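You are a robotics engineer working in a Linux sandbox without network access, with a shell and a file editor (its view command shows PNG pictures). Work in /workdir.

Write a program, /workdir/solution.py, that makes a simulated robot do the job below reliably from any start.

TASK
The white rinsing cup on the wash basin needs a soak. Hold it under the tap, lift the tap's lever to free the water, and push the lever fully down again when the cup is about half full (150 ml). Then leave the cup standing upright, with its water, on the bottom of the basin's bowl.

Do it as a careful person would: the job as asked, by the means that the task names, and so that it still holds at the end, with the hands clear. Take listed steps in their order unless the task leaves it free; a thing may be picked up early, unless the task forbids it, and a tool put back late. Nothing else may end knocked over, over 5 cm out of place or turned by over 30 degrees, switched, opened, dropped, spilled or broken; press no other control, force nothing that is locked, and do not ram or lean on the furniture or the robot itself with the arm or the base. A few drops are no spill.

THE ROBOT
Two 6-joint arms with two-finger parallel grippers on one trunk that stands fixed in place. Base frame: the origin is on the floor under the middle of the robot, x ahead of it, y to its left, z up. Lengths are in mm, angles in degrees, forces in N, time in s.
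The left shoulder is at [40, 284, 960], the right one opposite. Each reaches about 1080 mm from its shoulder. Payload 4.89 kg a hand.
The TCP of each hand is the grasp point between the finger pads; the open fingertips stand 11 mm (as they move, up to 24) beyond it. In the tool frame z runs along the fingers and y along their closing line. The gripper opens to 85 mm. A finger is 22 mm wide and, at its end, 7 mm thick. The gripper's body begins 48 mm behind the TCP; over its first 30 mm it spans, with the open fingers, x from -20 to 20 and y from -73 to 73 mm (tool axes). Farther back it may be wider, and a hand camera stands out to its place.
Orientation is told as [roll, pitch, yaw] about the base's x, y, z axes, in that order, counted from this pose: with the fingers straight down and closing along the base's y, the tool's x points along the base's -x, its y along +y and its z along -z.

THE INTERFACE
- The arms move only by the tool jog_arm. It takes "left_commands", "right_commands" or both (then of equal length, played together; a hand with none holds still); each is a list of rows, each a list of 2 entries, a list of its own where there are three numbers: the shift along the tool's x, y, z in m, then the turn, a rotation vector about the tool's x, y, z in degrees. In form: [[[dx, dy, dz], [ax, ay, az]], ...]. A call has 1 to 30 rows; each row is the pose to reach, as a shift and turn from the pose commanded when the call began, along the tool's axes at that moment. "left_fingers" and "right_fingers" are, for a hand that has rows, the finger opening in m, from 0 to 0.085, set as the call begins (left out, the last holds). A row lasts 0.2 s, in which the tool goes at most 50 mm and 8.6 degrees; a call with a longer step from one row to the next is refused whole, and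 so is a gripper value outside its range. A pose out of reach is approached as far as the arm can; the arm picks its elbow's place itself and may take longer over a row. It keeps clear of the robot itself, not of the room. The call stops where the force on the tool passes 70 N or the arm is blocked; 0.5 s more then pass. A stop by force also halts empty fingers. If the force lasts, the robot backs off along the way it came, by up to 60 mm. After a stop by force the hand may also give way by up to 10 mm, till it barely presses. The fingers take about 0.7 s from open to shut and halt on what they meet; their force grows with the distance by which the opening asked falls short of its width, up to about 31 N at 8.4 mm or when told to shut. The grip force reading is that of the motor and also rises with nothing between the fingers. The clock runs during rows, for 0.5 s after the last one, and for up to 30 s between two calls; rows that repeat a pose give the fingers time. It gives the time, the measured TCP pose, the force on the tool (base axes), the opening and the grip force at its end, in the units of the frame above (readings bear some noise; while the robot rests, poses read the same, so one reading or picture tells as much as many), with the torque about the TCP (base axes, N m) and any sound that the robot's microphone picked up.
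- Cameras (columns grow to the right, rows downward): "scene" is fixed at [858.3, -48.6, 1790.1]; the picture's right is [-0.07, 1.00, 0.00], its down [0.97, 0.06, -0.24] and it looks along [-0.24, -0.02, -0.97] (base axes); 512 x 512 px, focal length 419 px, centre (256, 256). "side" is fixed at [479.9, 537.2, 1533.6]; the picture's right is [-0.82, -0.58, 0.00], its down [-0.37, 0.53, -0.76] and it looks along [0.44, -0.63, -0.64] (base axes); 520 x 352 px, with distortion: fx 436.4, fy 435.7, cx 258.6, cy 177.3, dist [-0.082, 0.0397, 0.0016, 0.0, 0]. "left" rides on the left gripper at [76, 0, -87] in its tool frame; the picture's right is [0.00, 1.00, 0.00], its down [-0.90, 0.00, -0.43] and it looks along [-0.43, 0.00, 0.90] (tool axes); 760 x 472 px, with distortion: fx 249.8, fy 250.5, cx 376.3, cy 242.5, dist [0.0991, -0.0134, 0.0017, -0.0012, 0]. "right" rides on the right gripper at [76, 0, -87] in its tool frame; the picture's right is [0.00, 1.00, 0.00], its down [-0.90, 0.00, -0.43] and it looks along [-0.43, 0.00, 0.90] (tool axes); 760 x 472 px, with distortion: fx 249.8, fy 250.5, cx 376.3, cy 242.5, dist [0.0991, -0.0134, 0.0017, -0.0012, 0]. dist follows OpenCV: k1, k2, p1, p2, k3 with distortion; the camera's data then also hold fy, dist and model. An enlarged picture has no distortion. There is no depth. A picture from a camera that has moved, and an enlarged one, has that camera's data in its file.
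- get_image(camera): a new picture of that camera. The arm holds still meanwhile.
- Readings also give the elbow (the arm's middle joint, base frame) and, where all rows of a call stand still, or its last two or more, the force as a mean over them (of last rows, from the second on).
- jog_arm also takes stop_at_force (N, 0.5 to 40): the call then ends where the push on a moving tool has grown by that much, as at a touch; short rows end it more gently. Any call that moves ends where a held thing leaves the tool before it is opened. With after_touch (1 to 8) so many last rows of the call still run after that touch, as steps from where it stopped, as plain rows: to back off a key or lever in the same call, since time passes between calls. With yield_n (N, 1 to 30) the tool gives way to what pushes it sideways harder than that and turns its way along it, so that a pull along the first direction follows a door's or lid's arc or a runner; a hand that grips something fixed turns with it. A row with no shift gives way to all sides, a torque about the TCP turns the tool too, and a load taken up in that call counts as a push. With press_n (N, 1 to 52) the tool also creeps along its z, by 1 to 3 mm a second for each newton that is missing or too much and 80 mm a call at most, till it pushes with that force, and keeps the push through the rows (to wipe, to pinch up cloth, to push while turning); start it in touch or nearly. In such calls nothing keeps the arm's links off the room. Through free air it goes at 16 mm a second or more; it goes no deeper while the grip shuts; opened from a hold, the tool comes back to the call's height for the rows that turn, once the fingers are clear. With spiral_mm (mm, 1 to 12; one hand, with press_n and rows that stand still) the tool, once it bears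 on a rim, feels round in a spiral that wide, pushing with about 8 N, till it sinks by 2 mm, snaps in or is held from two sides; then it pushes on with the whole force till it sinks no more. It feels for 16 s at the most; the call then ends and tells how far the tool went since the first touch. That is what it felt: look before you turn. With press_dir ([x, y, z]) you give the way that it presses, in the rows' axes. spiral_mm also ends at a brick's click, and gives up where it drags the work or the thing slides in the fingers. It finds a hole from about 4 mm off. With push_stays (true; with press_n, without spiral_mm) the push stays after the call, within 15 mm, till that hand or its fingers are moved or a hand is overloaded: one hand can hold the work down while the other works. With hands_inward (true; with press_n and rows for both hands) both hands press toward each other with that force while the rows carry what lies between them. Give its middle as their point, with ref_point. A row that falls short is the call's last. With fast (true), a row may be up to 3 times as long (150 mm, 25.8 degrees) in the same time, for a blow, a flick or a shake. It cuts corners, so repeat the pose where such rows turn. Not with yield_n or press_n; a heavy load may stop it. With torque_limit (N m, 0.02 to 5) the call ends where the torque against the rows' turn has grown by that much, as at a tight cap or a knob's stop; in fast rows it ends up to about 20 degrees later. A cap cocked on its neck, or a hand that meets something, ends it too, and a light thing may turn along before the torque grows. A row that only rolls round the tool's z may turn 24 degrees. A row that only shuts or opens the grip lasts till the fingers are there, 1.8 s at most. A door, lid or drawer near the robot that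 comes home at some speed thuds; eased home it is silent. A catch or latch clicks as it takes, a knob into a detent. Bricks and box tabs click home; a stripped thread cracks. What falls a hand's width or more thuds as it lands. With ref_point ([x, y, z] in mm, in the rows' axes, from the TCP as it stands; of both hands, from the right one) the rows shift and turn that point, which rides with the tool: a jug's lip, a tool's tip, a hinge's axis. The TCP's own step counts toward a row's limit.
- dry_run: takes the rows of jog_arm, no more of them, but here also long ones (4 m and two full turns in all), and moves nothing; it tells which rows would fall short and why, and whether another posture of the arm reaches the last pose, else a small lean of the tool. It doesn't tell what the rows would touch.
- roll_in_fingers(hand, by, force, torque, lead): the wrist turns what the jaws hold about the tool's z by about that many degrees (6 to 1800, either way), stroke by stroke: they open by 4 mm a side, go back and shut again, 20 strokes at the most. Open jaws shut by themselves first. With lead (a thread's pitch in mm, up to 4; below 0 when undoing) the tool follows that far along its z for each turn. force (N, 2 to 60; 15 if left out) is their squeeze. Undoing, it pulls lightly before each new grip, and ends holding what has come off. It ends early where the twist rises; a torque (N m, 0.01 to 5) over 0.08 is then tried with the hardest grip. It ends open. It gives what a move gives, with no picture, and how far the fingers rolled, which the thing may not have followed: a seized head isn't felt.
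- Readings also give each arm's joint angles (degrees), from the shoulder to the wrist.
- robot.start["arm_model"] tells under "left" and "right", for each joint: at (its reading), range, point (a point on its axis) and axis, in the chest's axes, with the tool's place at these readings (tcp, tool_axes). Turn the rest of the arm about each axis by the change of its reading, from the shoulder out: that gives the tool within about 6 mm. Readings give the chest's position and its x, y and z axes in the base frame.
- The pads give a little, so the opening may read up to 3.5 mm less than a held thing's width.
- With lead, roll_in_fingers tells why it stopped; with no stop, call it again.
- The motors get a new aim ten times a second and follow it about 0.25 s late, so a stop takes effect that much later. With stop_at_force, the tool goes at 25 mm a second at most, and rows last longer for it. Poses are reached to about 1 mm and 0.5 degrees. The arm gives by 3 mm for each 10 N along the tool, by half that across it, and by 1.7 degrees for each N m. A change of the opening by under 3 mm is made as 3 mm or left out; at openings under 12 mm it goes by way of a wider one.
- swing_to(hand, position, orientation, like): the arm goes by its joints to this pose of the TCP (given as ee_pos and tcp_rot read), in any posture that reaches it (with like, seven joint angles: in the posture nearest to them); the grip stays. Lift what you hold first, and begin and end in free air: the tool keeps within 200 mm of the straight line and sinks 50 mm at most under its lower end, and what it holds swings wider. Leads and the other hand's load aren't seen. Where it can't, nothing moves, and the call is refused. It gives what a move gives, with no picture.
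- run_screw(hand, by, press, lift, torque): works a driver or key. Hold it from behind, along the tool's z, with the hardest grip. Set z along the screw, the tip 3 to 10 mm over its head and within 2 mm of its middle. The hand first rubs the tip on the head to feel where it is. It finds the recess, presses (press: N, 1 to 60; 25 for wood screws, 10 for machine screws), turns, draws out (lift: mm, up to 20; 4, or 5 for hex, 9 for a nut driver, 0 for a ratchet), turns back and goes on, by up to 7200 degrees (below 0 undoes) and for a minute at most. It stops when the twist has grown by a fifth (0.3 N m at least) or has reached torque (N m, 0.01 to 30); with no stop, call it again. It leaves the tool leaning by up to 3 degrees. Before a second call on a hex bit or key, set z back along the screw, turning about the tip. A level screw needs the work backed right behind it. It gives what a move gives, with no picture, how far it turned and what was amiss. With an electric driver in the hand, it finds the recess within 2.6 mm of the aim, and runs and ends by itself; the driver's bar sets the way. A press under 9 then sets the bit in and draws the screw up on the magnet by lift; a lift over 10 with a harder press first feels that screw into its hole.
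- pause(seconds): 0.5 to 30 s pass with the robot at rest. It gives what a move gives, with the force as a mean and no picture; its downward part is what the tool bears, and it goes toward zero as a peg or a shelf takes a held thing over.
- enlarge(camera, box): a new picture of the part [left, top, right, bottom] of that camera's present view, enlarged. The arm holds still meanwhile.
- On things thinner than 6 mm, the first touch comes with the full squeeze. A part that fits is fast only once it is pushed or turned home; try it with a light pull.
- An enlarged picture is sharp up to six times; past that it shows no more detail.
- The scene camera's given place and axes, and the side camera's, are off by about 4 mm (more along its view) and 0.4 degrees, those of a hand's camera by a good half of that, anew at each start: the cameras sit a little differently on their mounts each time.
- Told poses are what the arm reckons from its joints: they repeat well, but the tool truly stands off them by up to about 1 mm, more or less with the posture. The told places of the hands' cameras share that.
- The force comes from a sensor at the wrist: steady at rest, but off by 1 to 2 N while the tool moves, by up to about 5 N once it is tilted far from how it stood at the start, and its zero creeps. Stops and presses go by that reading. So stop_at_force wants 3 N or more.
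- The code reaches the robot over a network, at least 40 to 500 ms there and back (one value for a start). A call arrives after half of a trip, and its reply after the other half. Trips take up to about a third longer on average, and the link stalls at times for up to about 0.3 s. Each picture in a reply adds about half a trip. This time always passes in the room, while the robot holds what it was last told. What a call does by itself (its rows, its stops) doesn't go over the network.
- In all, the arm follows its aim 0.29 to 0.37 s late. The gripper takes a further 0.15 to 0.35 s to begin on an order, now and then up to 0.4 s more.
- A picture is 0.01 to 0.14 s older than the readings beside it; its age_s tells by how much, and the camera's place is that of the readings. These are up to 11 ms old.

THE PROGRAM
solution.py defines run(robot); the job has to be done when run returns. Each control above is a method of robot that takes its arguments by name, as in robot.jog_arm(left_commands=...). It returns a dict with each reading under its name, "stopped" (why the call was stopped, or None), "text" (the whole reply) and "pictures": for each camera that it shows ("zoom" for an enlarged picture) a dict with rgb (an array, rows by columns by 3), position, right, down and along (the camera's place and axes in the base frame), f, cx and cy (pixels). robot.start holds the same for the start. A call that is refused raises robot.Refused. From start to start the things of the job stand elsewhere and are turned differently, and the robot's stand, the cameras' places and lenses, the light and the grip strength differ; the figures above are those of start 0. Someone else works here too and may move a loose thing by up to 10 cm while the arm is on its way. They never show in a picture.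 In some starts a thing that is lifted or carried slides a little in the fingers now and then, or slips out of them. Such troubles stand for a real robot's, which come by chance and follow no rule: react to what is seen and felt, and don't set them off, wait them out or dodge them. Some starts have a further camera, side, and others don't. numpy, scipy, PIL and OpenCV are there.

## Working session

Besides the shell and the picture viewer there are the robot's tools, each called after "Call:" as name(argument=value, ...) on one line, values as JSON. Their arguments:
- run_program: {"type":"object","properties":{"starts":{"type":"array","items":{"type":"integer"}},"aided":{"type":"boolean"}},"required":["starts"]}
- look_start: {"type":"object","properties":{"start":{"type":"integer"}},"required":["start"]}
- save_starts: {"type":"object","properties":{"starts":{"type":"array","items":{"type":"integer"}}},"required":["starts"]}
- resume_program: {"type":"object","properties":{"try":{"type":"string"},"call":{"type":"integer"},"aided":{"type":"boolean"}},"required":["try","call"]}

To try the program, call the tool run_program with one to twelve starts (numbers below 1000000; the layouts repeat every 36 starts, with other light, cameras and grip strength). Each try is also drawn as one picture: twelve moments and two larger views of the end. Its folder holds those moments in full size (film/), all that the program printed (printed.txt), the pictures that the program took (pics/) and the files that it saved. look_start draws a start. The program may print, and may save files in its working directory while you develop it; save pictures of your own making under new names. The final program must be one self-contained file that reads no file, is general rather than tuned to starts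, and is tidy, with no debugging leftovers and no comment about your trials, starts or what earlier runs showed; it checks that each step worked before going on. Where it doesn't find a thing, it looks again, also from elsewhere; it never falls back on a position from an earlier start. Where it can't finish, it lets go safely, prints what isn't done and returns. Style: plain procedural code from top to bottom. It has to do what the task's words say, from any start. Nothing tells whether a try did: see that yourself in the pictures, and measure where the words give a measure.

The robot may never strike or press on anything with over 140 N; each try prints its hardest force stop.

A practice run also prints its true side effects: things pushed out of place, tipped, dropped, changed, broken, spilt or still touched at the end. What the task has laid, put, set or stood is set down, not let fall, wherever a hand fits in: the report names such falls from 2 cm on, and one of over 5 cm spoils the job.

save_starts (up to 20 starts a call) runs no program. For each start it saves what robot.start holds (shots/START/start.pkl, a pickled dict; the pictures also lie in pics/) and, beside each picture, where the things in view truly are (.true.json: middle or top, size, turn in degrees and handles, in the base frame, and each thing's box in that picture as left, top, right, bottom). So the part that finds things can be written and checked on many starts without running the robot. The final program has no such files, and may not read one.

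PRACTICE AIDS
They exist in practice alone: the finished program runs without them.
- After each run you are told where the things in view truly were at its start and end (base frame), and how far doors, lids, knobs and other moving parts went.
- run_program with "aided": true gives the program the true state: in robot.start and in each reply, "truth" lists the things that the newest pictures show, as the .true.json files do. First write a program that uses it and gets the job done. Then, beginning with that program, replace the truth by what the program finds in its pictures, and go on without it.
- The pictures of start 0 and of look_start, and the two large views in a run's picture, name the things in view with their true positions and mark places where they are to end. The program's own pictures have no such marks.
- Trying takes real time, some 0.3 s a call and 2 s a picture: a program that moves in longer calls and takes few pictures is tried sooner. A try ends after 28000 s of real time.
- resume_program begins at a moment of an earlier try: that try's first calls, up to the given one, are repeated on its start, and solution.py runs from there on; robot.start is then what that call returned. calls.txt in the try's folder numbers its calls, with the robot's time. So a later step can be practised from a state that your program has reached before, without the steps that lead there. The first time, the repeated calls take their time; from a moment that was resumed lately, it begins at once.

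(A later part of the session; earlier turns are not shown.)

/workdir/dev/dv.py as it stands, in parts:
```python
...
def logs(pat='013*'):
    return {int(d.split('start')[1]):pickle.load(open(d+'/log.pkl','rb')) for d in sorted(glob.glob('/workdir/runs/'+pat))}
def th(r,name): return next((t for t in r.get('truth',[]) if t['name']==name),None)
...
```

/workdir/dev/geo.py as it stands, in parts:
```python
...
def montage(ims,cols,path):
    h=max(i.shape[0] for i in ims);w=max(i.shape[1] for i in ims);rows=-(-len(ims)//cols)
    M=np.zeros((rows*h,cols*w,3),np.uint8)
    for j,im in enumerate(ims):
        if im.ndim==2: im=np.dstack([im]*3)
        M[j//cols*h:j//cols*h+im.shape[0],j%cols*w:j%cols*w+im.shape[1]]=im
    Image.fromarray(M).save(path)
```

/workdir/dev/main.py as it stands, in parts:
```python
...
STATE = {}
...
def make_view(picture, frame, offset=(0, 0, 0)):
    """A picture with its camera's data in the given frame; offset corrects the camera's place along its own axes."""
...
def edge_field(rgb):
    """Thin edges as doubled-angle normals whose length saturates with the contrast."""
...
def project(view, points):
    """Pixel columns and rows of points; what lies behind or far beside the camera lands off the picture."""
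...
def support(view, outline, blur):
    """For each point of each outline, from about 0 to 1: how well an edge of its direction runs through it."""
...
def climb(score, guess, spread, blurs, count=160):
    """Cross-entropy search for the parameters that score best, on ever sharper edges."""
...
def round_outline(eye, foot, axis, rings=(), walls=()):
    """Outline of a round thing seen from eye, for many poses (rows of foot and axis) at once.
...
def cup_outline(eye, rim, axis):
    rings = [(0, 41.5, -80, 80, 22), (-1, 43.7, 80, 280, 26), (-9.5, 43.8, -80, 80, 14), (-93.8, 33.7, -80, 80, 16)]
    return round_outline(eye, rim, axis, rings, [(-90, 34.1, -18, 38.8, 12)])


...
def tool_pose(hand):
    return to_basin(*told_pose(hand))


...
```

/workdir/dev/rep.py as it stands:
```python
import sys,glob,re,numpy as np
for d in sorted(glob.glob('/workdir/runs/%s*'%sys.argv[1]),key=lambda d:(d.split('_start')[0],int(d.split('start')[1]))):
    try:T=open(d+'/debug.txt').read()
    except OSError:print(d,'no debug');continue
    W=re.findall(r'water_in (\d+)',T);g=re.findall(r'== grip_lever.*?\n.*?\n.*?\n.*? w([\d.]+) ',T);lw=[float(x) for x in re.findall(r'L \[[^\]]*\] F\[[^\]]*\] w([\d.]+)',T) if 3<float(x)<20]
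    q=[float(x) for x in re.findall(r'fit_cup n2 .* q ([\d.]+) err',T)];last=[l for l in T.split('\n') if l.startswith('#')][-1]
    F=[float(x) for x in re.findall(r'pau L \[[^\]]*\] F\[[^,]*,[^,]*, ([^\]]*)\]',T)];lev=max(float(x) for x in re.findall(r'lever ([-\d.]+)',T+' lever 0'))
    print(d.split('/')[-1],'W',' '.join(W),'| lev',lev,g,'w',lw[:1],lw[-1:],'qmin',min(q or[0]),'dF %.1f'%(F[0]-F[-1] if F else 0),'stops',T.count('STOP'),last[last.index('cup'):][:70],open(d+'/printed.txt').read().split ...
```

Call:
run_program(starts=[17,18,19,20,21,22,23,24,25,26,27,28], aided=true)

```text
start 17: the program ran to its end; ended at 88 s after 81 calls; force stops 0; side effects: none; picture: runs/015_start17/film.png
truly, at the start (base frame, mm): rinsing cup middle [1000.0, 132.0, 868.0], turned -10.0 degrees; wash basin top [805.0, 3.0, 677.0], turned -90.0 degrees; hair oil spray spray button middle [437.0, -249.0, 759.0], slid to -0.0 (shut 0.0, open 5.0); foot spray can cap middle [483.0, -277.0, 745.0], turned -70.0 degrees
truly, at the end (base frame, mm): rinsing cup middle [805.0, 2.0, 724.0], turned -40.0 degrees; wash basin top [805.0, 3.0, 677.0], turned -90.0 degrees; basin tap lever middle [984.0, 16.0, 914.0], turned to 0.0 degrees (shut 0.0, open 26.0); basin tap heat collar middle [988.0, 7.0, 889.0], turned to -2.3 degrees (shut -45.0, open 45.0); face wash bottle middle [986.0, -164.0, 920.0], turned -58.0 degrees; face wash bottle pump middle [980.0, -167.0, 1048.0], slid to -0.0 (shut 0.0, open 14.0)
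truly, parts that move: hair oil spray spray button slides from 0 (shut) to 5 (open) mm: -0 at the start, -0 to -0 on the way, -0 at the end; basin tap lever turns from 0 (shut) to 26 (open) degrees: -0 at the start, -0 to 5 on the way, 0 at the end; basin tap heat collar turns from -45 (shut) to 45 (open) degrees: 0 at the start, -2.3 to 0 on the way, -2.3 at the end; face wash bottle pump slides from 0 (shut) to 14 (open) mm: -0 at the start, -0 to -0 on the way, -0 at the end; basin stop valve turns from 0 (shut) to 90 (open) degrees: 90 at the start, 90 to 90 on the way, 90 at the end
water ['166'] t 87.5

start 18: the program ran to its end; ended at 101 s after 75 calls; force stops 0; side effects: none; picture: runs/015_start18/film.png
truly, at the start (base frame, mm): rinsing cup middle [984.0, 86.0, 868.0], turned -33.0 degrees; wash basin top [805.0, -47.0, 677.0], turned -90.0 degrees; hair oil spray spray button middle [437.0, -299.0, 759.0], slid to -0.0 (shut 0.0, open 5.0); foot spray can cap middle [483.0, -327.0, 745.0], turned -70.0 degrees; body spray can cap middle [410.0, -334.0, 713.0], turned 105.0 degrees; sheen spray can cap middle [300.0, -329.0, 735.0], turned 155.0 degrees
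truly, at the end (base frame, mm): rinsing cup middle [805.0, -48.0, 724.0], turned -65.0 degrees; wash basin top [805.0, -47.0, 677.0], turned -90.0 degrees; basin tap lever middle [984.0, -34.0, 914.0], turned to -0.0 degrees (shut 0.0, open 26.0); basin tap heat collar middle [988.0, -43.0, 889.0], turned to -2.3 degrees (shut -45.0, open 45.0); face wash bottle middle [986.0, -214.0, 920.0], turned -58.0 degrees; face wash bottle pump middle [980.0, -217.0, 1048.0], slid to -0.0 (shut 0.0, open 14.0)
truly, parts that move: hair oil spray spray button slides from 0 (shut) to 5 (open) mm: -0 at the start, -0 to -0 on the way, -0 at the end; basin tap lever turns from 0 (shut) to 26 (open) degrees: -0 at the start, -0 to 4.6 on the way, -0 at the end; basin tap heat collar turns from -45 (shut) to 45 (open) degrees: 0 at the start, -2.3 to 0.1 on the way, -2.3 at the end; face wash bottle pump slides from 0 (shut) to 14 (open) mm: -0 at the start, -0 to -0 on the way, -0 at the end
water ['159'] t 100.4

start 19: the program ran to its end; ended at 89 s after 75 calls; force stops 0; side effects: none; picture: runs/015_start19/film.png
truly, at the start (base frame, mm): rinsing cup middle [981.0, 195.0, 867.0], turned -133.0 degrees; wash basin top [805.0, 3.0, 677.0], turned -90.0 degrees; hair oil spray spray button middle [437.0, -249.0, 759.0], slid to -0.0 (shut 0.0, open 5.0); foot spray can cap middle [483.0, -277.0, 745.0], turned -70.0 degrees; body spray can cap middle [410.0, -284.0, 713.0], turned 105.0 degrees; sheen spray can cap middle [300.0, -279.0, 735.0], turned 155.0 degrees; talc spray can cap middle [461.0, -359.0, 696.0], turned -90.0 degrees; face mist bottle spray button middle [545.0, -412.0, 724.0], slid to -0.0 (shut 0.0, open 5.0);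 toothbrush middle [545.0, -302.0, 664.0], turned 165.0 degrees; toothbrush middle [514.0, -314.0, 664.0], turned -123.0 degrees; toothbrush middle [565.0, -326.0, 664.0], turned 94.0 degrees; toothbrush middle [516.0, -346.0, 664.0], turned -50.0 degrees; toothbrush middle [548.0, -354.0, 664.0], turned 22.0 degrees; foot spray can middle [483.0, -277.0, 649.0], turned -70.0 degrees; hair oil spray middle [437.0, -249.0, 656.0], turned -90.0 degrees
truly, at the end (base frame, mm): rinsing cup middle [805.0, 2.0, 724.0], turned -159.0 degrees; wash basin top [805.0, 3.0, 677.0], turned -90.0 degrees; basin tap lever middle [984.0, 16.0, 914.0], turned to 0.0 degrees (shut 0.0, open 26.0); basin tap heat collar middle [988.0, 7.0, 889.0], turned to -2.7 degrees (shut -45.0, open 45.0); face wash bottle middle [986.0, -164.0, 920.0], turned -58.0 degrees; face wash bottle pump middle [980.0, -167.0, 1048.0], slid to -0.0 (shut 0.0, open 14.0)
truly, parts that move: hair oil spray spray button slides from 0 (shut) to 5 (open) mm: -0 at the start, -0 to -0 on the way, -0 at the end; face mist bottle spray button slides from 0 (shut) to 5 (open) mm: -0 at the start, -0 to -0 on the way, -0 at the end; basin tap lever turns from 0 (shut) to 26 (open) degrees: -0 at the start, -0 to 5 on the way, 0 at the end; basin tap heat collar turns from -45 (shut) to 45 (open) degrees: 0 at the start, -2.7 to 0 on the way, -2.7 at the end; face wash bottle pump slides from 0 (shut) to 14 (open) mm: -0 at the start, -0 to -0 on the way, -0 at the end
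water ['166'] t 89.2

start 20: the program ran to its end; ended at 82 s after 81 calls; force stops 0; side effects: none; picture: runs/015_start20/film.png
truly, at the start (base frame, mm): rinsing cup middle [1000.0, 133.0, 868.0], turned 84.0 degrees; wash basin top [805.0, -47.0, 677.0], turned -90.0 degrees; face wash bottle pump middle [980.0, -217.0, 1048.0], slid to -0.0 (shut 0.0, open 14.0); foot spray can cap middle [483.0, -327.0, 745.0], turned -70.0 degrees; hair oil spray spray button middle [437.0, -299.0, 759.0], slid to -0.0 (shut 0.0, open 5.0); face wash bottle middle [986.0, -214.0, 920.0], turned -58.0 degrees
truly, at the end (base frame, mm): rinsing cup middle [805.0, -48.0, 724.0], turned 57.0 degrees; wash basin top [805.0, -47.0, 677.0], turned -90.0 degrees; basin tap lever middle [984.0, -34.0, 914.0], turned to -0.0 degrees (shut 0.0, open 26.0); basin tap heat collar middle [988.0, -43.0, 889.0], turned to -2.2 degrees (shut -45.0, open 45.0); face wash bottle middle [986.0, -214.0, 920.0], turned -58.0 degrees; face wash bottle pump middle [980.0, -217.0, 1048.0], slid to -0.0 (shut 0.0, open 14.0)
truly, parts that move: face wash bottle pump slides from 0 (shut) to 14 (open) mm: -0 at the start, -0 to -0 on the way, -0 at the end; hair oil spray spray button slides from 0 (shut) to 5 (open) mm: -0 at the start, -0 to -0 on the way, -0 at the end; basin tap lever turns from 0 (shut) to 26 (open) degrees: -0 at the start, -0 to 5.2 on the way, -0 at the end; basin tap heat collar turns from -45 (shut) to 45 (open) degrees: 0 at the start, -2.2 to 0 on the way, -2.2 at the end
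water ['172'] t 82.0

start 21: the program ran to its end; ended at 83 s after 75 calls; force stops 0; side effects: none; picture: runs/015_start21/film.png
truly, at the start (base frame, mm): rinsing cup middle [995.0, 116.0, 868.0], turned 22.0 degrees; wash basin top [805.0, -47.0, 677.0], turned -90.0 degrees; hair oil spray spray button middle [437.0, -299.0, 759.0], slid to -0.0 (shut 0.0, open 5.0); foot spray can cap middle [483.0, -327.0, 745.0], turned -70.0 degrees; body spray can cap middle [410.0, -334.0, 713.0], turned 105.0 degrees; sheen spray can cap middle [300.0, -329.0, 735.0], turned 155.0 degrees; talc spray can cap middle [461.0, -409.0, 696.0], turned -90.0 degrees; face mist bottle spray button middle [545.0, -462.0, 724.0], slid to -0.0 (shut 0.0, open 5.0); toothbrush middle [545.0, -352.0, 664.0], turned 165.0 degrees; toothbrush middle [514.0, -364.0, 664.0], turned -123.0 degrees; toothbrush middle [565.0, -376.0, 664.0], turned 94.0 degrees; toothbrush middle [516.0, -396.0, 664.0], turned -50.0 degrees; hair oil spray middle [437.0, -299.0, 656.0], turned -90.0 degrees; foot spray can middle [483.0, -327.0, 649.0], turned -70.0 degrees; toothbrush middle [548.0, -404.0, 664.0], turned 22.0 degrees
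truly, at the end (base frame, mm): rinsing cup middle [805.0, -47.0, 724.0], turned -8.0 degrees; wash basin top [805.0, -47.0, 677.0], turned -90.0 degrees; basin tap lever middle [984.0, -34.0, 914.0], turned to 0.0 degrees (shut 0.0, open 26.0); basin tap heat collar middle [988.0, -43.0, 889.0], turned to -2.0 degrees (shut -45.0, open 45.0); face wash bottle middle [986.0, -214.0, 920.0], turned -58.0 degrees; face wash bottle pump middle [980.0, -217.0, 1048.0], slid to -0.0 (shut 0.0, open 14.0)
truly, parts that move: hair oil spray spray button slides from 0 (shut) to 5 (open) mm: -0 at the start, -0 to -0 on the way, -0 at the end; face mist bottle spray button slides from 0 (shut) to 5 (open) mm: -0 at the start, -0 to -0 on the way, -0 at the end; basin tap lever turns from 0 (shut) to 26 (open) degrees: -0 at the start, -0 to 5.7 on the way, 0 at the end; basin tap heat collar turns from -45 (shut) to 45 (open) degrees: 0 at the start, -2.4 to 0 on the way, -2 at the end; face wash bottle pump slides from 0 (shut) to 14 (open) mm: -0 at the start, -0 to -0 on the way, -0 at the end; basin stop valve turns from 0 (shut) to 90 (open) degrees: 90 at the start, 90 to 90 on the way, 90 at the end
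water ['159'] t 83.2

start 22: the program ran to its end; ended at 96 s after 72 calls; force stops 0; side effects: none; picture: runs/015_start22/film.png
truly, at the start (base frame, mm): rinsing cup middle [997.0, 74.0, 868.0], turned -56.0 degrees; wash basin top [805.0, -47.0, 677.0], turned -90.0 degrees; hair oil spray spray button middle [437.0, -299.0, 759.0], slid to -0.0 (shut 0.0, open 5.0); foot spray can cap middle [483.0, -327.0, 745.0], turned -70.0 degrees; body spray can cap middle [410.0, -334.0, 713.0], turned 105.0 degrees; sheen spray can cap middle [300.0, -329.0, 735.0], turned 155.0 degrees
truly, at the end (base frame, mm): rinsing cup middle [805.0, -47.0, 724.0], turned -85.0 degrees; wash basin top [805.0, -47.0, 677.0], turned -90.0 degrees; basin tap lever middle [984.0, -34.0, 914.0], turned to 0.0 degrees (shut 0.0, open 26.0); basin tap heat collar middle [988.0, -43.0, 889.0], turned to -1.6 degrees (shut -45.0, open 45.0); face wash bottle middle [986.0, -214.0, 920.0], turned -58.0 degrees; face wash bottle pump middle [980.0, -217.0, 1048.0], slid to -0.0 (shut 0.0, open 14.0)
truly, parts that move: hair oil spray spray button slides from 0 (shut) to 5 (open) mm: -0 at the start, -0 to -0 on the way, -0 at the end; basin tap lever turns from 0 (shut) to 26 (open) degrees: -0 at the start, -0 to 5.4 on the way, 0 at the end; basin tap heat collar turns from -45 (shut) to 45 (open) degrees: 0 at the start, -1.6 to 0 on the way, -1.6 at the end; face wash bottle pump slides from 0 (shut) to 14 (open) mm: -0 at the start, -0 to -0 on the way, -0 at the end
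water ['170'] t 96.2

start 23: the program ran to its end; ended at 89 s after 69 calls; force stops 0; side effects: none; picture: runs/015_start23/film.png
truly, at the start (base frame, mm): rinsing cup middle [990.0, 36.0, 868.0], turned -110.0 degrees; wash basin top [805.0, -47.0, 677.0], turned -90.0 degrees; face wash bottle pump middle [980.0, -217.0, 1048.0], slid to -0.0 (shut 0.0, open 14.0); foot spray can cap middle [483.0, -327.0, 745.0], turned -70.0 degrees; hair oil spray spray button middle [437.0, -299.0, 759.0], slid to -0.0 (shut 0.0, open 5.0)
truly, at the end (base frame, mm): rinsing cup middle [805.0, -46.0, 724.0], turned -140.0 degrees; wash basin top [805.0, -47.0, 677.0], turned -90.0 degrees; basin tap lever middle [984.0, -34.0, 914.0], turned to 0.0 degrees (shut 0.0, open 26.0); basin tap heat collar middle [988.0, -43.0, 889.0], turned to -3.1 degrees (shut -45.0, open 45.0); face wash bottle middle [986.0, -214.0, 920.0], turned -58.0 degrees; face wash bottle pump middle [980.0, -217.0, 1048.0], slid to -0.0 (shut 0.0, open 14.0)
truly, parts that move: face wash bottle pump slides from 0 (shut) to 14 (open) mm: -0 at the start, -0 to -0 on the way, -0 at the end; hair oil spray spray button slides from 0 (shut) to 5 (open) mm: -0 at the start, -0 to -0 on the way, -0 at the end; basin tap lever turns from 0 (shut) to 26 (open) degrees: -0 at the start, -0 to 4.7 on the way, 0 at the end; basin tap heat collar turns from -45 (shut) to 45 (open) degrees: 0 at the start, -3.1 to 0 on the way, -3.1 at the end; basin stop valve turns from 0 (shut) to 90 (open) degrees: 90 at the start, 90 to 90 on the way, 90 at the end
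Not as asked: the cup holds about 0 ml.
water ['0'] t 88.5

start 24: the program ran to its end; ended at 99 s after 74 calls; force stops 0; side effects: none; picture: runs/015_start24/film.png
truly, at the start (base frame, mm): rinsing cup middle [982.0, 62.0, 868.0], turned 10.0 degrees; wash basin top [805.0, -47.0, 677.0], turned -90.0 degrees; face wash bottle pump middle [980.0, -217.0, 1048.0], slid to -0.0 (shut 0.0, open 14.0); foot spray can cap middle [483.0, -327.0, 745.0], turned -70.0 degrees; hair oil spray spray button middle [437.0, -299.0, 759.0], slid to -0.0 (shut 0.0, open 5.0); face wash bottle middle [986.0, -214.0, 920.0], turned -58.0 degrees; face mist bottle spray button middle [545.0, -462.0, 724.0], slid to -0.0 (shut 0.0, open 5.0); body spray can cap middle [410.0, -334.0, 713.0], turned 105.0 degrees; toothbrush middle [545.0, -352.0, 664.0], turned 165.0 degrees; toothbrush middle [565.0, -376.0, 664.0], turned 94.0 degrees; toothbrush middle [514.0, -364.0, 664.0], turned -123.0 degrees; basin tap lever middle [985.0, -34.0, 914.0], turned to -0.0 degrees (shut 0.0, open 26.0); talc spray can cap middle [461.0, -409.0, 696.0], turned -90.0 degrees
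truly, at the end (base frame, mm): rinsing cup middle [805.0, -48.0, 724.0], turned -22.0 degrees; wash basin top [805.0, -47.0, 677.0], turned -90.0 degrees; basin tap lever middle [984.0, -34.0, 914.0], turned to 0.0 degrees (shut 0.0, open 26.0); basin tap heat collar middle [988.0, -43.0, 889.0], turned to -2.5 degrees (shut -45.0, open 45.0); face wash bottle middle [986.0, -214.0, 920.0], turned -58.0 degrees; face wash bottle pump middle [980.0, -217.0, 1048.0], slid to -0.0 (shut 0.0, open 14.0)
truly, parts that move: face wash bottle pump slides from 0 (shut) to 14 (open) mm: -0 at the start, -0 to -0 on the way, -0 at the end; hair oil spray spray button slides from 0 (shut) to 5 (open) mm: -0 at the start, -0 to -0 on the way, -0 at the end; face mist bottle spray button slides from 0 (shut) to 5 (open) mm: -0 at the start, -0 to -0 on the way, -0 at the end; basin tap lever turns from 0 (shut) to 26 (open) degrees: -0 at the start, -0 to 4.8 on the way, 0 at the end; basin tap heat collar turns from -45 (shut) to 45 (open) degrees: 0 at the start, -2.5 to 0 on the way, -2.5 at the end
water ['153'] t 99.1

start 25: the program ran to its end; ended at 83 s after 84 calls; force stops 0; side effects: none; picture: runs/015_start25/film.png
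truly, at the start (base frame, mm): rinsing cup middle [980.0, 156.0, 867.0], turned -90.0 degrees; wash basin top [805.0, -47.0, 677.0], turned -90.0 degrees; face wash bottle pump middle [980.0, -217.0, 1048.0], slid to -0.0 (shut 0.0, open 14.0); foot spray can cap middle [483.0, -327.0, 745.0], turned -70.0 degrees; hair oil spray spray button middle [437.0, -299.0, 759.0], slid to -0.0 (shut 0.0, open 5.0); face wash bottle middle [986.0, -214.0, 920.0], turned -58.0 degrees
truly, at the end (base frame, mm): rinsing cup middle [805.0, -48.0, 724.0], turned -119.0 degrees; wash basin top [805.0, -47.0, 677.0], turned -90.0 degrees; basin tap lever middle [984.0, -34.0, 914.0], turned to 0.0 degrees (shut 0.0, open 26.0); basin tap heat collar middle [988.0, -43.0, 889.0], turned to -1.9 degrees (shut -45.0, open 45.0); face wash bottle middle [986.0, -214.0, 920.0], turned -58.0 degrees; face wash bottle pump middle [980.0, -217.0, 1048.0], slid to -0.0 (shut 0.0, open 14.0)
truly, parts that move: face wash bottle pump slides from 0 (shut) to 14 (open) mm: -0 at the start, -0 to -0 on the way, -0 at the end; hair oil spray spray button slides from 0 (shut) to 5 (open) mm: -0 at the start, -0 to -0 on the way, -0 at the end; basin tap lever turns from 0 (shut) to 26 (open) degrees: -0 at the start, -0 to 5 on the way, 0 at the end; basin tap heat collar turns from -45 (shut) to 45 (open) degrees: 0 at the start, -1.9 to 0.1 on the way, -1.9 at the end; basin stop valve turns from 0 (shut) to 90 (open) degrees: 90 at the start, 90 to 90 on the way, 90 at the end
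water ['157'] t 82.8

start 26: the program ran to its end; ended at 110 s after 69 calls; force stops 0; side effects: none; picture: runs/015_start26/film.png
truly, at the start (base frame, mm): rinsing cup middle [992.0, 190.0, 868.0], turned 164.0 degrees; wash basin top [805.0, 3.0, 677.0], turned -90.0 degrees; hair oil spray spray button middle [438.0, -249.0, 759.0], slid to -0.0 (shut 0.0, open 5.0); foot spray can cap middle [483.0, -277.0, 745.0], turned -70.0 degrees; body spray can cap middle [410.0, -284.0, 713.0], turned 105.0 degrees
truly, at the end (base frame, mm): rinsing cup middle [805.0, 3.0, 724.0], turned 137.0 degrees; wash basin top [805.0, 3.0, 677.0], turned -90.0 degrees; basin tap lever middle [984.0, 16.0, 914.0], turned to -0.0 degrees (shut 0.0, open 26.0); basin tap heat collar middle [988.0, 7.0, 889.0], turned to -1.9 degrees (shut -45.0, open 45.0); face wash bottle middle [986.0, -164.0, 920.0], turned -58.0 degrees; face wash bottle pump middle [980.0, -167.0, 1048.0], slid to -0.0 (shut 0.0, open 14.0)
truly, parts that move: hair oil spray spray button slides from 0 (shut) to 5 (open) mm: -0 at the start, -0 to -0 on the way, -0 at the end; basin tap lever turns from 0 (shut) to 26 (open) degrees: -0 at the start, -0 to 5.5 on the way, -0 at the end; basin tap heat collar turns from -45 (shut) to 45 (open) degrees: 0 at the start, -2.3 to 0 on the way, -1.9 at the end; face wash bottle pump slides from 0 (shut) to 14 (open) mm: -0 at the start, -0 to -0 on the way, -0 at the end
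water ['175'] t 110.2

start 27: the program ran to its end; ended at 89 s after 75 calls; force stops 0; side effects: none; picture: runs/015_start27/film.png
truly, at the start (base frame, mm): rinsing cup middle [981.0, 89.0, 868.0], turned 6.0 degrees; wash basin top [805.0, -47.0, 677.0], turned -90.0 degrees; foot spray can cap middle [483.0, -327.0, 745.0], turned -70.0 degrees; face wash bottle pump middle [980.0, -217.0, 1048.0], slid to -0.0 (shut 0.0, open 14.0); hair oil spray spray button middle [437.0, -299.0, 759.0], slid to -0.0 (shut 0.0, open 5.0); face wash bottle middle [986.0, -214.0, 920.0], turned -58.0 degrees; face mist bottle spray button middle [545.0, -462.0, 724.0], slid to -0.0 (shut 0.0, open 5.0); body spray can cap middle [410.0, -334.0, 713.0], turned 105.0 degrees; toothbrush middle [545.0, -352.0, 664.0], turned 165.0 degrees; toothbrush middle [565.0, -376.0, 664.0], turned 94.0 degrees; toothbrush middle [514.0, -364.0, 664.0], turned -123.0 degrees; talc spray can cap middle [461.0, -409.0, 696.0], turned -90.0 degrees; toothbrush middle [548.0, -404.0, 664.0], turned 22.0 degrees; toothbrush middle [516.0, -396.0, 664.0], turned -50.0 degrees
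truly, at the end (base frame, mm): rinsing cup middle [805.0, -47.0, 724.0], turned -24.0 degrees; wash basin top [805.0, -47.0, 677.0], turned -90.0 degrees; basin tap lever middle [984.0, -34.0, 914.0], turned to 0.0 degrees (shut 0.0, open 26.0); basin tap heat collar middle [988.0, -43.0, 889.0], turned to -2.0 degrees (shut -45.0, open 45.0); face wash bottle middle [986.0, -214.0, 920.0], turned -58.0 degrees; face wash bottle pump middle [980.0, -217.0, 1048.0], slid to -0.0 (shut 0.0, open 14.0)
truly, parts that move: face wash bottle pump slides from 0 (shut) to 14 (open) mm: -0 at the start, -0 to -0 on the way, -0 at the end; hair oil spray spray button slides from 0 (shut) to 5 (open) mm: -0 at the start, -0 to -0 on the way, -0 at the end; face mist bottle spray button slides from 0 (shut) to 5 (open) mm: -0 at the start, -0 to -0 on the way, -0 at the end; basin tap lever turns from 0 (shut) to 26 (open) degrees: -0 at the start, -0 to 5.2 on the way, 0 at the end; basin tap heat collar turns from -45 (shut) to 45 (open) degrees: 0 at the start, -2 to 0 on the way, -2 at the end; basin stop valve turns from 0 (shut) to 90 (open) degrees: 90 at the start, 90 to 90 on the way, 90 at the end
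water ['168'] t 88.7

start 28: the program ran to its end; ended at 91 s after 72 calls; force stops 0; side effects: none; picture: runs/015_start28/film.png
truly, at the start (base frame, mm): rinsing cup middle [979.0, 68.0, 868.0], turned -102.0 degrees; wash basin top [805.0, -47.0, 677.0], turned -90.0 degrees; hair oil spray spray button middle [437.0, -299.0, 759.0], slid to -0.0 (shut 0.0, open 5.0); foot spray can cap middle [483.0, -327.0, 745.0], turned -70.0 degrees
truly, at the end (base frame, mm): rinsing cup middle [805.0, -47.0, 724.0], turned -132.0 degrees; wash basin top [805.0, -47.0, 677.0], turned -90.0 degrees; basin tap lever middle [984.0, -34.0, 914.0], turned to 0.0 degrees (shut 0.0, open 26.0); basin tap heat collar middle [988.0, -43.0, 889.0], turned to -2.3 degrees (shut -45.0, open 45.0); face wash bottle middle [986.0, -214.0, 920.0], turned -58.0 degrees; face wash bottle pump middle [980.0, -217.0, 1048.0], slid to -0.0 (shut 0.0, open 14.0)
truly, parts that move: hair oil spray spray button slides from 0 (shut) to 5 (open) mm: -0 at the start, -0 to -0 on the way, -0 at the end; basin tap lever turns from 0 (shut) to 26 (open) degrees: -0 at the start, -0 to 5.5 on the way, 0 at the end; basin tap heat collar turns from -45 (shut) to 45 (open) degrees: 0 at the start, -2.3 to 0 on the way, -2.3 at the end; face wash bottle pump slides from 0 (shut) to 14 (open) mm: -0 at the start, -0 to -0 on the way, -0 at the end
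water ['170'] t 90.8
```

```bash
cd /workdir/dev && python rep.py 015
```

```text
015_start17 W 0 0 20 38 55 82 95 115 133 162 166 166 | lev 5.0 ['13.2'] w [9.1] [9.1] qmin 0.23 dF 1.5 stops 1 cup ([0.0, -1.0, 724.0], 0) lever 0.0 collar -2.3  
015_start18 W 0 9 33 58 83 106 133 157 159 159 | lev 4.6 ['13.3'] w [9.2] [9.2] qmin 0.22 dF 1.3 stops 1 cup ([0.0, -1.0, 724.0], 0) lever -0.0 collar -2.3  
015_start19 W 0 9 32 53 75 95 118 168 168 166 | lev 5.0 ['13.2'] w [9.2] [8.4] qmin 0.21 dF 1.6 stops 1 cup ([0.0, -1.0, 724.0], 1) lever 0.0 collar -2.7  
015_start20 W 0 0 16 35 55 73 90 104 124 164 170 172 | lev 5.2 ['13.3'] w [9.1] [8.0] qmin 0.29 dF 1.2 stops 1 cup ([0.0, -1.0, 724.0], 2) lever -0.0 collar -2.2  
015_start21 W 0 11 30 53 75 102 124 162 159 159 | lev 5.7 ['13.3'] w [9.2] [8.8] qmin 0.26 dF 1.7 stops 1 cup ([0.0, 0.0, 724.0], 0) lever 0.0 collar -2.0  
015_start22 W 0 9 35 68 95 136 170 174 170 | lev 5.4 ['13.2'] w [9.2] [8.9] qmin 0.34 dF 1.6 stops 1 cup ([0.0, 0.0, 724.0], 0) lever 0.0 collar -1.6  
015_start23 W 0 17 70 99 129 153 0 | lev 4.7 ['13.3'] w [9.2] [8.9] qmin 0.23 dF 0.3 stops 1 cup ([0.0, 1.0, 724.0], 2) lever 0.0 collar -3.1  Not as asked: the cup holds about 0 ml.
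015_start24 W 0 9 40 70 95 124 147 153 153 | lev 4.8 ['13.3'] w [9.1] [9.1] qmin 0.26 dF 1.7 stops 1 cup ([0.0, -1.0, 724.0], 1) lever 0.0 collar -2.5  
015_start25 W 0 0 22 33 55 71 88 106 122 160 159 157 | lev 5.0 ['13.2'] w [9.2] [8.8] qmin 0.26 dF 1.5 stops 1 cup ([0.0, -1.0, 724.0], 0) lever 0.0 collar -1.9  
015_start26 W 0 16 51 92 131 172 174 175 | lev 5.5 ['13.1'] w [8.8] [8.8] qmin 0.34 dF 1.3 stops 1 cup ([0.0, 0.0, 724.0], 0) lever -0.0 collar -1.9  
015_start27 W 0 9 30 55 70 97 115 164 168 168 | lev 5.2 ['13.3'] w [9.3] [9.3] qmin 0.31 dF 1.6 stops 1 cup ([0.0, 0.0, 724.0], 1) lever 0.0 collar -2.0  
015_start28 W 0 9 35 65 88 115 168 170 170 | lev 5.5 ['13.3'] w [8.8] [8.4] qmin 0.3 dF 2.0 stops 1 cup ([0.0, 0.0, 724.0], 0) lever 0.0 collar -2.3  
```

```bash
cd /workdir; sed -n '/== fill_cup/,/== stand_cup/p' runs/015_start23/debug.txt | cut -c1-200; ls runs/015_start23/pics | grep png | tr '\n' ' '
```

```text
== fill_cup
#25 t35.6 jog R [138.9, 27.7, 983.7] F[-0.6, -0.5, 1.0] w30.0 cup ([66.0, 4.0, 808.0], 1) lever -0.0 collar 0.0 
    fit_cup n2 rim [ 66.44   4.32 855.46] tilt 0.6 q 0.48 err [ 0.21  0.67 -0.59] true tilt 1 0.28s
    water_in 0 0.01s
== grip_lever
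    fit_fixture tap_outline [-1.38 -2.34  0.45 -0.12] q 0.38 0.09s
#29 t39.6 jog R [159.9, 46.5, 944.1] F[-0.6, -0.7, 1.4] w30.0 cup ([66.0, 4.0, 808.0], 1) lever -0.0 collar 0.0 
#30 t42.2 jog R [159.8, 46.4, 944.6] F[-1.1, -1.0, 4.1] w13.3 cup ([65.0, 4.0, 808.0], 1) lever -0.0 collar -1.1 
#31 t43.9 pau L [76.4, 43.0, 852.8] F[0.6, 0.1, 0.5] w8.9 R [159.7, 46.4, 944.5] F[-2.3, -0.9, 4.6] w13.3 cup ([65.0, 4.0, 808.0], 1) lever -0.0 collar -1.2 
== pour
#32 t45.1 jog R [160.7, 43.0, 948.2] F[0.4, 2.5, 1.1] w13.3 cup ([66.0, 4.0, 808.0], 1) lever 4.5 collar -1.2 
    fit_cup n2 rim [ 66.98   3.96 854.98] tilt 0.5 q 0.46 err [ 0.59  0.3  -1.07] true tilt 1 0.25s
    water_in 17 0.01s
#35 t47.2 pau L [76.5, 43.0, 852.6] F[0.4, -0.1, 0.4] w8.9 R [160.8, 42.9, 948.3] F[-1.3, 1.4, 1.2] w13.3 cup ([66.0, 4.0, 808.0], 1) lever 4.6 collar -1.2 
    fit_cup n2 rim [ 69.75   1.5  854.22] tilt 3.4 q 0.38 err [ 5.8  -2.62 -1.75] true tilt 1 0.25s
    water_in 70 0.01s
#38 t49.2 pau L [76.5, 42.9, 852.6] F[0.4, -0.2, 0.2] w8.9 R [160.8, 42.9, 948.3] F[1.3, 2.5, 0.0] w13.3 cup ([66.0, 4.0, 807.0], 1) lever 4.6 collar -1.1 
    fit_cup n2 rim [ 70.03  -0.04 853.7 ] tilt 4.4 q 0.35 err [ 6.94 -4.   -1.22] true tilt 1 0.27s
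    water_in 99 0.01s
#41 t51.3 pau L [76.5, 42.9, 852.5] F[0.6, 0.0, -0.2] w8.9 R [160.8, 42.9, 948.4] F[0.4, 2.1, -0.1] w13.3 cup ([66.0, 4.0, 807.0], 1) lever 4.7 collar -1.2 
== shut_tap
#42 t53.3 jog R [158.0, 47.2, 944.0] F[-4.5, -7.4, 8.1] w13.7 cup ([65.0, 4.0, 808.0], 1) lever -0.0 collar -3.0 
#43 t54.5 jog R [158.2, 47.0, 944.0] F[-3.5, -3.2, 5.9] w13.3 cup ([65.0, 4.0, 808.0], 1) lever -0.0 collar -3.1 
== after pour
    fit_cup n2 rim [ 68.83  -0.21 853.96] tilt 4.3 q 0.35 err [ 6.71 -3.26 -1.97] true tilt 1 0.28s
    water_in 129 0.02s
#46 t57.9 jog R [158.2, 46.9, 944.0] F[-0.2, -0.4, 0.9] w29.6 cup ([66.0, 4.0, 807.0], 1) lever 0.0 collar -3.1 
#47 t59.6 jog R [139.1, 27.6, 983.6] F[-0.2, -0.5, 0.8] w29.6 cup ([66.0, 4.0, 807.0], 1) lever 0.0 collar -3.1 
    fit_cup n2 rim [ 69.65  -0.26 853.82] tilt 4.9 q 0.37 err [ 7.02 -4.24 -1.07] true tilt 1 0.27s
    water_in 153 0.01s
#50 t64.3 pau L [76.3, 43.0, 852.5] F[0.6, -0.2, 0.2] w8.9 R [139.1, 27.6, 983.8] F[-0.2, -0.5, 0.8] w29.6 cup ([66.0, 4.0, 807.0], 1) lever 0.0 collar -3.1 
    fit_cup n2 rim [ 69.84   0.72 854.1 ] tilt 4.4 q 0.40 err [ 6.72 -3.58 -0.82] true tilt 1 0.26s
    water_in 0 0.01s
#53 t68.8 jog R [32.7, -48.2, 969.0] F[0.2, 0.0, 0.9] w85.1 cup ([66.0, 4.0, 807.0], 1) lever 0.0 collar -3.1 
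== stand_cup
000_left.png 000_right.png 000_scene.png 000_side.png 003_left.png 004_right.png 006_left.png 007_right.png 010_left.png 012_left.png 017_left.png 021_left.png 022_right.png 025_left.png 026_right.png 028_left.png 029_right.png 032_left.png 033_right.png 034_right.png 040_left.png 041_right.png 043_left.png 045_right.png 047_left.png 048_right.png 053_left.png 054_right.png 058_left.png 059_right.png 061_left.png 062_right.png 067_left.png 068_right.png 070_left.png 071_right.png 074_left.png 075_right.png 082_left.png 
```

```bash
cd /workdir/dev && cat > off.py <<'EOF'
"""offline helpers for runs made with main.py+wrap.py"""
import pickle,glob,time,numpy as np,cv2,sys
from PIL import Image
from geo import montage
import main as M
from main import *
np.set_printoptions(precision=2,suppress=True,linewidth=170)
def load(run):
    d='/workdir/runs/'+run;L=pickle.load(open(d+'/log.pkl','rb'));P=sorted(p for p in glob.glob(d+'/pics/*.png') if '/000_' not in p)
    assert len(P)==len(L),(len(P),len(L))
    for e,p in zip(L,P):e['file']=p
    return L
def vw(e):
    return make_view(dict(e['pic'],rgb=np.array(Image.open(e['file']).convert('RGB'))),e['frame'],e['off'])
def th(e,name): return next((t for t in e['truth'] or [] if t['name']==name),None)
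def tcup(e):
    c=th(e,'rinsing cup');return (np.array(c['centre'])-e['frame'][0])@e['frame'][1],c['tilt']
def tool(e,h='left'):
    STATE.update(reply=e['r'],origin=e['frame'][0],turn=e['frame'][1]);return tool_pose(h)
def held(e):
    p,R=tool(e);return p+R@e['hold'][0],R@e['hold'][1]
def draw(view,outlines,box=None,s=2,edges=False,gamma=.7):
    im=(255*(view['rgb']/255.)**gamma).astype(np.uint8)
    if edges: im=np.dstack([np.clip(255-255*np.linalg.norm(edge_field(view['rgb']),axis=2),0,255).astype(np.uint8)]*3)
    if box is None: box=(0,0,im.shape[1],im.shape[0])
    x0,y0,x1,y1=[int(b) for b in box];x0=max(x0,0);y0=max(y0,0)
    im=cv2.resize(np.ascontiguousarray(im[y0:y1,x0:x1]),None,fx=s,fy=s,interpolation=cv2.INTER_CUBIC if s>1 else cv2.INTER_AREA)
    for k,o in enumerate(outlines):
        u,v=project(view,o[0].reshape(1,-1,3))
        for a,b in zip(u[0],v[0]):
            if abs(a)<3000 and abs(b)<3000: cv2.circle(im,(int(((a-x0+.5)*s-.5)*16),int(((b-y0+.5)*s-.5)*16)),20,[(255,0,0),(0,200,255),(0,255,0),(255,0,255)][k%4],-1,cv2.LINE_AA,4)
    return im
EOF
cat > c20.py <<'EOF'
from off import *
L=load('015_start23');F=[e for e in L if e['step'] in('fill_cup','pour')]
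good=held(F[2]);bad=held(F[-1]);ims=[]
for e,box in((F[0],(200,30,600,330)),(F[4],(200,30,600,330)),(F[-2],(200,30,600,330)),(F[1],(440,20,760,320)),(F[5],(440,20,760,320)),(F[-1],(440,20,760,320))):
    v=vw(e);ims.append(draw(v,[cup_outline(v['eye'],*bad),cup_outline(v['eye'],*good)],box,1.5))
montage(ims,3,'../v/a.png')
EOF
python c20.py
```

```text
(no output)
```

View /workdir/v/a.png

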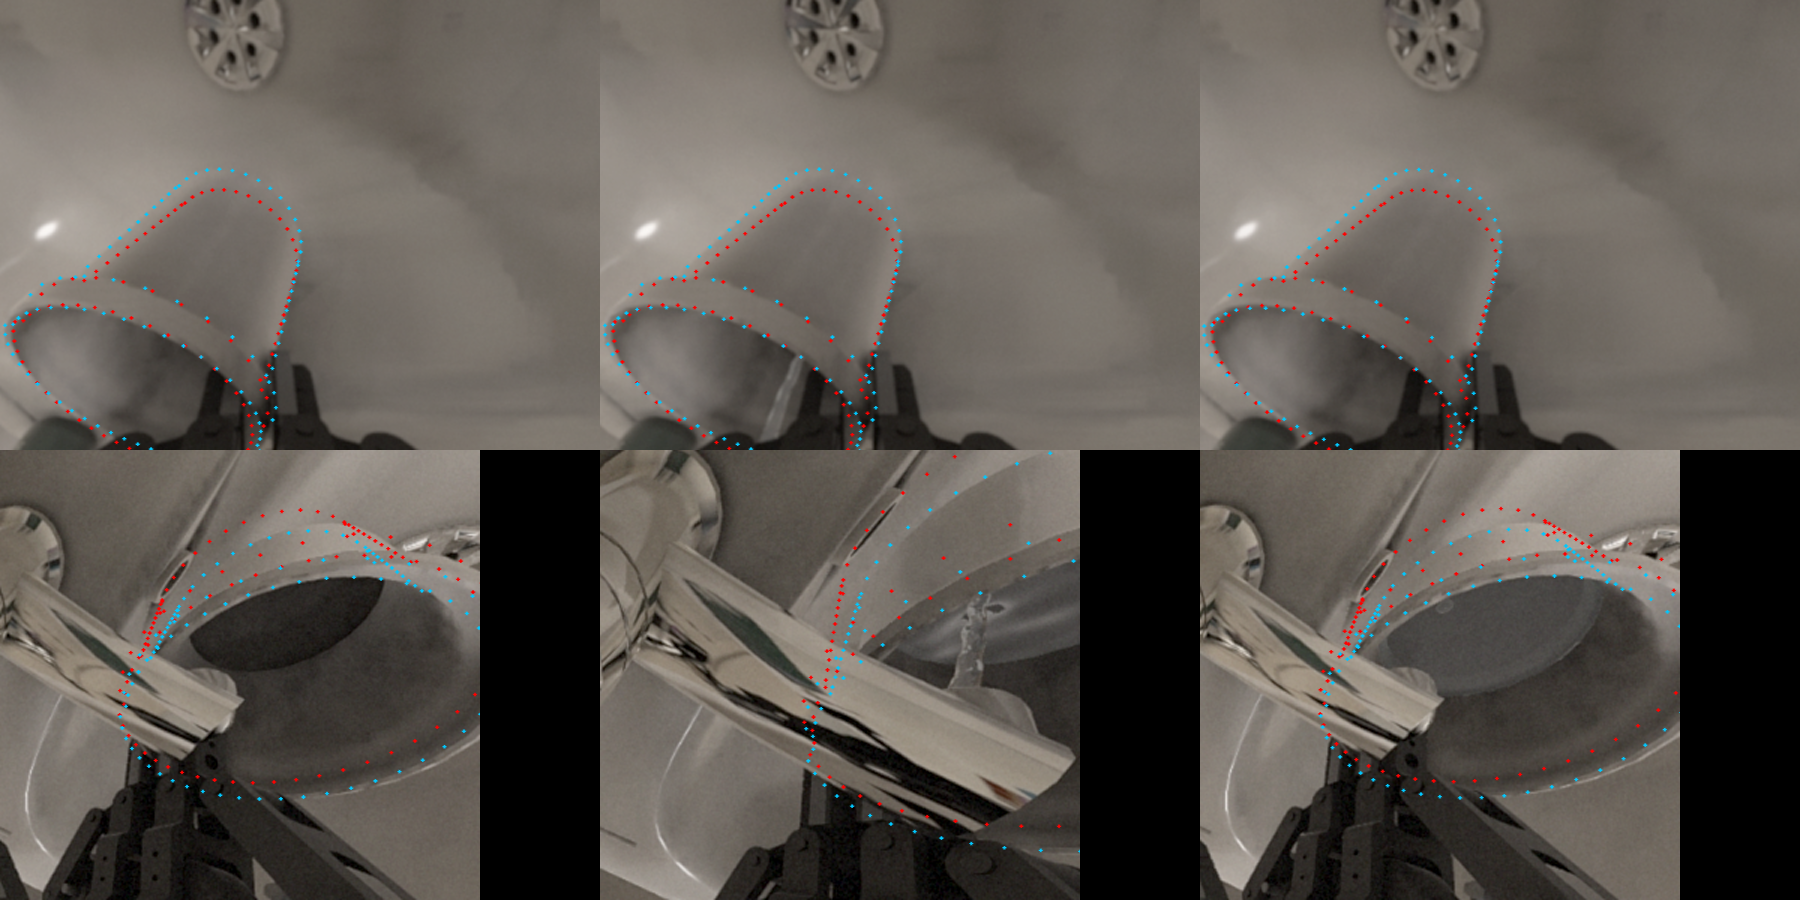

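```bash
cd /workdir/dev && cat > c21.py <<'EOF'
from off import *
L=load('015_start23');F=[e for e in L if e['step'] in('fill_cup','pour','hold_under_tap','stand_cup')]
G=[e for e in L if e['step'] in('fill_cup','pour')];hg=G[2]['hold'];hb=G[-1]['hold']
for e in F:
    v=vw(e);p,R=tool(e);out=[]
    for h in(hg,hb):
        o=cup_outline(v['eye'],p+R@h[0],R@h[1]);out.append([support(v,o,b).mean() for b in(4,2,1)])
    s=support(v,cup_outline(v['eye'],p+R@hg[0],R@hg[1]),1)[0]
    print(e['n'],e['cam'][0],e['step'][:5],np.array(out[0]),np.array(out[1]),np.array([x.mean() for x in np.split(s,[22,48,62,78,90])]))
EOF
python c21.py
```

```text
17 l hold_ [0.68 0.4  0.19] [0.55 0.3  0.16] [0.19 0.25 0.05 0.22 0.25 0.11]
18 r hold_ [0.89 0.5  0.27] [0.48 0.25 0.14] [0.48 0.16 0.52 0.13 0.17 0.12]
20 l hold_ [0.84 0.64 0.43] [0.82 0.54 0.34] [0.59 0.28 0.24 0.32 0.49 0.77]
21 r hold_ [1.01 0.68 0.36] [0.56 0.29 0.16] [0.37 0.18 0.44 0.36 0.3  0.66]
23 l hold_ [0.76 0.62 0.45] [0.82 0.57 0.37] [0.61 0.2  0.35 0.32 0.75 0.69]
24 r hold_ [0.96 0.66 0.37] [0.43 0.2  0.08] [0.29 0.32 0.44 0.33 0.26 0.73]
26 l fill_ [0.73 0.61 0.48] [0.82 0.56 0.36] [0.67 0.25 0.36 0.31 0.74 0.72]
27 r fill_ [0.38 0.24 0.16] [0.41 0.23 0.12] [0.29 0.07 0.22 0.08 0.18 0.12]
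33 l pour [0.69 0.57 0.42] [0.77 0.53 0.36] [0.55 0.2  0.39 0.35 0.67 0.56]
34 r pour [0.07 0.05 0.01] [0.18 0.12 0.07] [-0.03  0.08 -0.01  0.09  0.   -0.09]
36 l pour [0.71 0.59 0.45] [0.77 0.54 0.37] [0.6  0.23 0.34 0.38 0.73 0.61]
37 r pour [0.05 0.02 0.  ] [0.19 0.14 0.09] [-0.02  0.06 -0.05  0.08  0.   -0.14]
39 l pour [0.69 0.56 0.43] [0.76 0.51 0.34] [0.56 0.19 0.35 0.36 0.71 0.6 ]
40 r pour [0.08 0.05 0.01] [0.19 0.13 0.08] [-0.03  0.08 -0.05  0.14  0.   -0.11]
44 l fill_ [0.73 0.6  0.43] [0.78 0.53 0.36] [0.57 0.17 0.42 0.36 0.72 0.58]
45 r fill_ [ 0.    0.   -0.01] [0.07 0.05 0.01] [-0.02  0.04 -0.03  0.13  0.   -0.25]
48 l fill_ [0.73 0.6  0.42] [0.8  0.56 0.37] [0.63 0.18 0.33 0.33 0.74 0.45]
49 r fill_ [0.48 0.3  0.19] [0.47 0.29 0.17] [0.24 0.17 0.19 0.14 0.15 0.25]
51 l fill_ [0.73 0.59 0.41] [0.81 0.55 0.37] [0.61 0.14 0.3  0.36 0.77 0.46]
52 r fill_ [0.49 0.31 0.19] [0.44 0.27 0.15] [0.28 0.17 0.2  0.08 0.19 0.18]
55 l stand [0.7  0.57 0.39] [0.69 0.49 0.34] [0.53 0.14 0.38 0.54 0.62 0.28]
56 r stand [0.92 0.53 0.28] [0.4  0.2  0.11] [0.15 0.21 0.37 0.41 0.18 0.5 ]
58 l stand [0.7  0.56 0.42] [0.61 0.42 0.3 ] [0.57 0.17 0.28 0.51 0.66 0.52]
59 r stand [0.97 0.55 0.31] [0.55 0.27 0.13] [0.32 0.12 0.54 0.4  0.13 0.53]
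61 l stand [0.77 0.62 0.46] [0.63 0.45 0.32] [0.61 0.19 0.28 0.65 0.71 0.5 ]
62 r stand [0.97 0.55 0.3 ] [0.56 0.29 0.15] [0.3  0.15 0.57 0.37 0.11 0.4 ]
68 l stand [0.1  0.07 0.04] [0.09 0.08 0.05] [ 0.01 -0.1   0.17  0.04  0.08  0.16]
```

```bash
cd /workdir/dev && cat > c22.py <<'EOF'
from off import *
import os
runs=[os.path.basename(d) for d in sorted(glob.glob('/workdir/runs/01[45]_*'))]
# ring scan in steep right views and in the oblique ones
def ring(v,rim,ax,h,r,a,b,bl=1): return support(v,round_outline(v['eye'],rim,ax,[(h,r,a,b,40)]),bl).mean()
rs=np.arange(36,48,.5);acc={}
for run in runs:
    L=load(run);G=[e for e in L if e['step']=='fill_cup']
    H=[e for e in L if e['step']=='hold_under_tap']
    for tag,e in(('pre',G[1]),('look',H[-1]),('left',G[0])):
        v=vw(e);rim,ax=held(G[0])
        def sc(X,b): return support(v,round_outline(v['eye'],rim+np.c_[X,0*X[:,0]],ax,[(-1,43.7,80,280,40),(-9.5,43.8,-80,80,30),(-1,40,-80,80,20)]),b).mean(1)
        x,q=climb(sc,[0,0],[2,2],(4,2,1));rim=rim+[*x,0]
        if tag=='pre':print(run,x,'%.2f'%q,end=' | ')
        for name,h,a,b in(('near0',0,-60,60),('side0',0,60,110),('far0',0,120,240),('near-9.5',-9.5,-60,60)):
            acc.setdefault((tag,name),[]).append([ring(v,rim,ax,h,r,a,b) for r in rs])
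print();print(' '*18,' '.join('%4.1f'%r for r in rs))
for k,a in acc.items():print('%18s'%' '.join(k),' '.join('%4.0f'%(100*x) for x in np.mean(a,0)))
EOF
python c22.py
```

```text
014_start11 [ 0.32 -0.24] 0.39 | 014_start13 [-1.82  0.95] 0.37 | 014_start14 [ 0.13 -0.56] 0.44 | 014_start15 [-0.56  0.96] 0.36 | 014_start17 [-0.46 -0.53] 0.39 | 014_start3 [-1.51 -2.86] 0.38 | 015_start17 [-0.89 -0.86] 0.36 | 015_start18 [ 1.06 -0.25] 0.35 | 015_start19 [-1.73 -0.65] 0.33 | 015_start20 [ 0.83 -1.54] 0.41 | 015_start21 [0.39 0.29] 0.31 | 015_start22 [0.75 0.91] 0.35 | 015_start23 [-3.29 -1.95] 0.27 | 015_start24 [1.5 2.4] 0.37 | 015_start25 [0.14 0.85] 0.40 | 015_start26 [-0.72  0.07] 0.38 | 015_start27 [0.11 1.32] 0.42 | 015_start28 [-2.13 -2.08] 0.34 | 
                   36.0 36.5 37.0 37.5 38.0 38.5 39.0 39.5 40.0 40.5 41.0 41.5 42.0 42.5 43.0 43.5 44.0 44.5 45.0 45.5 46.0 46.5 47.0 47.5
         pre near0   -2   -1    0    2    5    9   15   24   36   39   35   26   26   35   28   18   21   25   23   21   27   30   19    5
         pre side0  -13  -14  -14  -14  -13  -13  -13  -13  -14  -14  -14  -14  -14  -13  -12  -12  -11  -11  -11  -11  -12  -14  -15  -16
          pre far0    8   10   13   17   18   17   15   16   21   27   31   32   29   26   26   25   17    8    3   -0   -1   -2   -2   -2
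      pre near-9.5   12   38   62   57   33   17   19   28   36   34   26   21   17   18   31   57   59   29    9    3    2    1    0    0
        look near0   -4   -3   -1    1    4   10   21   39   61   79   86   77   60   44   39   44   52   55   52   44   38   35   34   35
        look side0    4    3    4    5    9   15   26   41   55   64   64   56   46   42   47   58   68   69   57   40   24   14   10    9
         look far0   -2   -3   -3   -3   -3   -2   -1    2    5    8   12   15   17   18   18   15   11    7    2   -3   -6   -9  -11  -13
     look near-9.5   62   63   64   63   59   52   43   35   27   23   24   30   41   51   56   53   45   34   25   16    9    4   -0   -3
        left near0   -0    1    1    2    2    2    2    3    6   12   24   40   54   59   50   34   23   20   21   20   16   10    6    3
        left side0   11   13   17   22   26   27   25   26   27   29   37   51   54   45   42   41   30   20   14    8    4    2    1    1
         left far0   17   19   21   23   24   26   27   28   30   30   31   31   31   30   30   30   29   28   27   26   24   23   20   18
     left near-9.5   -1   -2   -2   -2   -2   -1   -1   -1   -1   -0    1    5   13   25   38   47   44   30   16    9    6    4    2    2
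```

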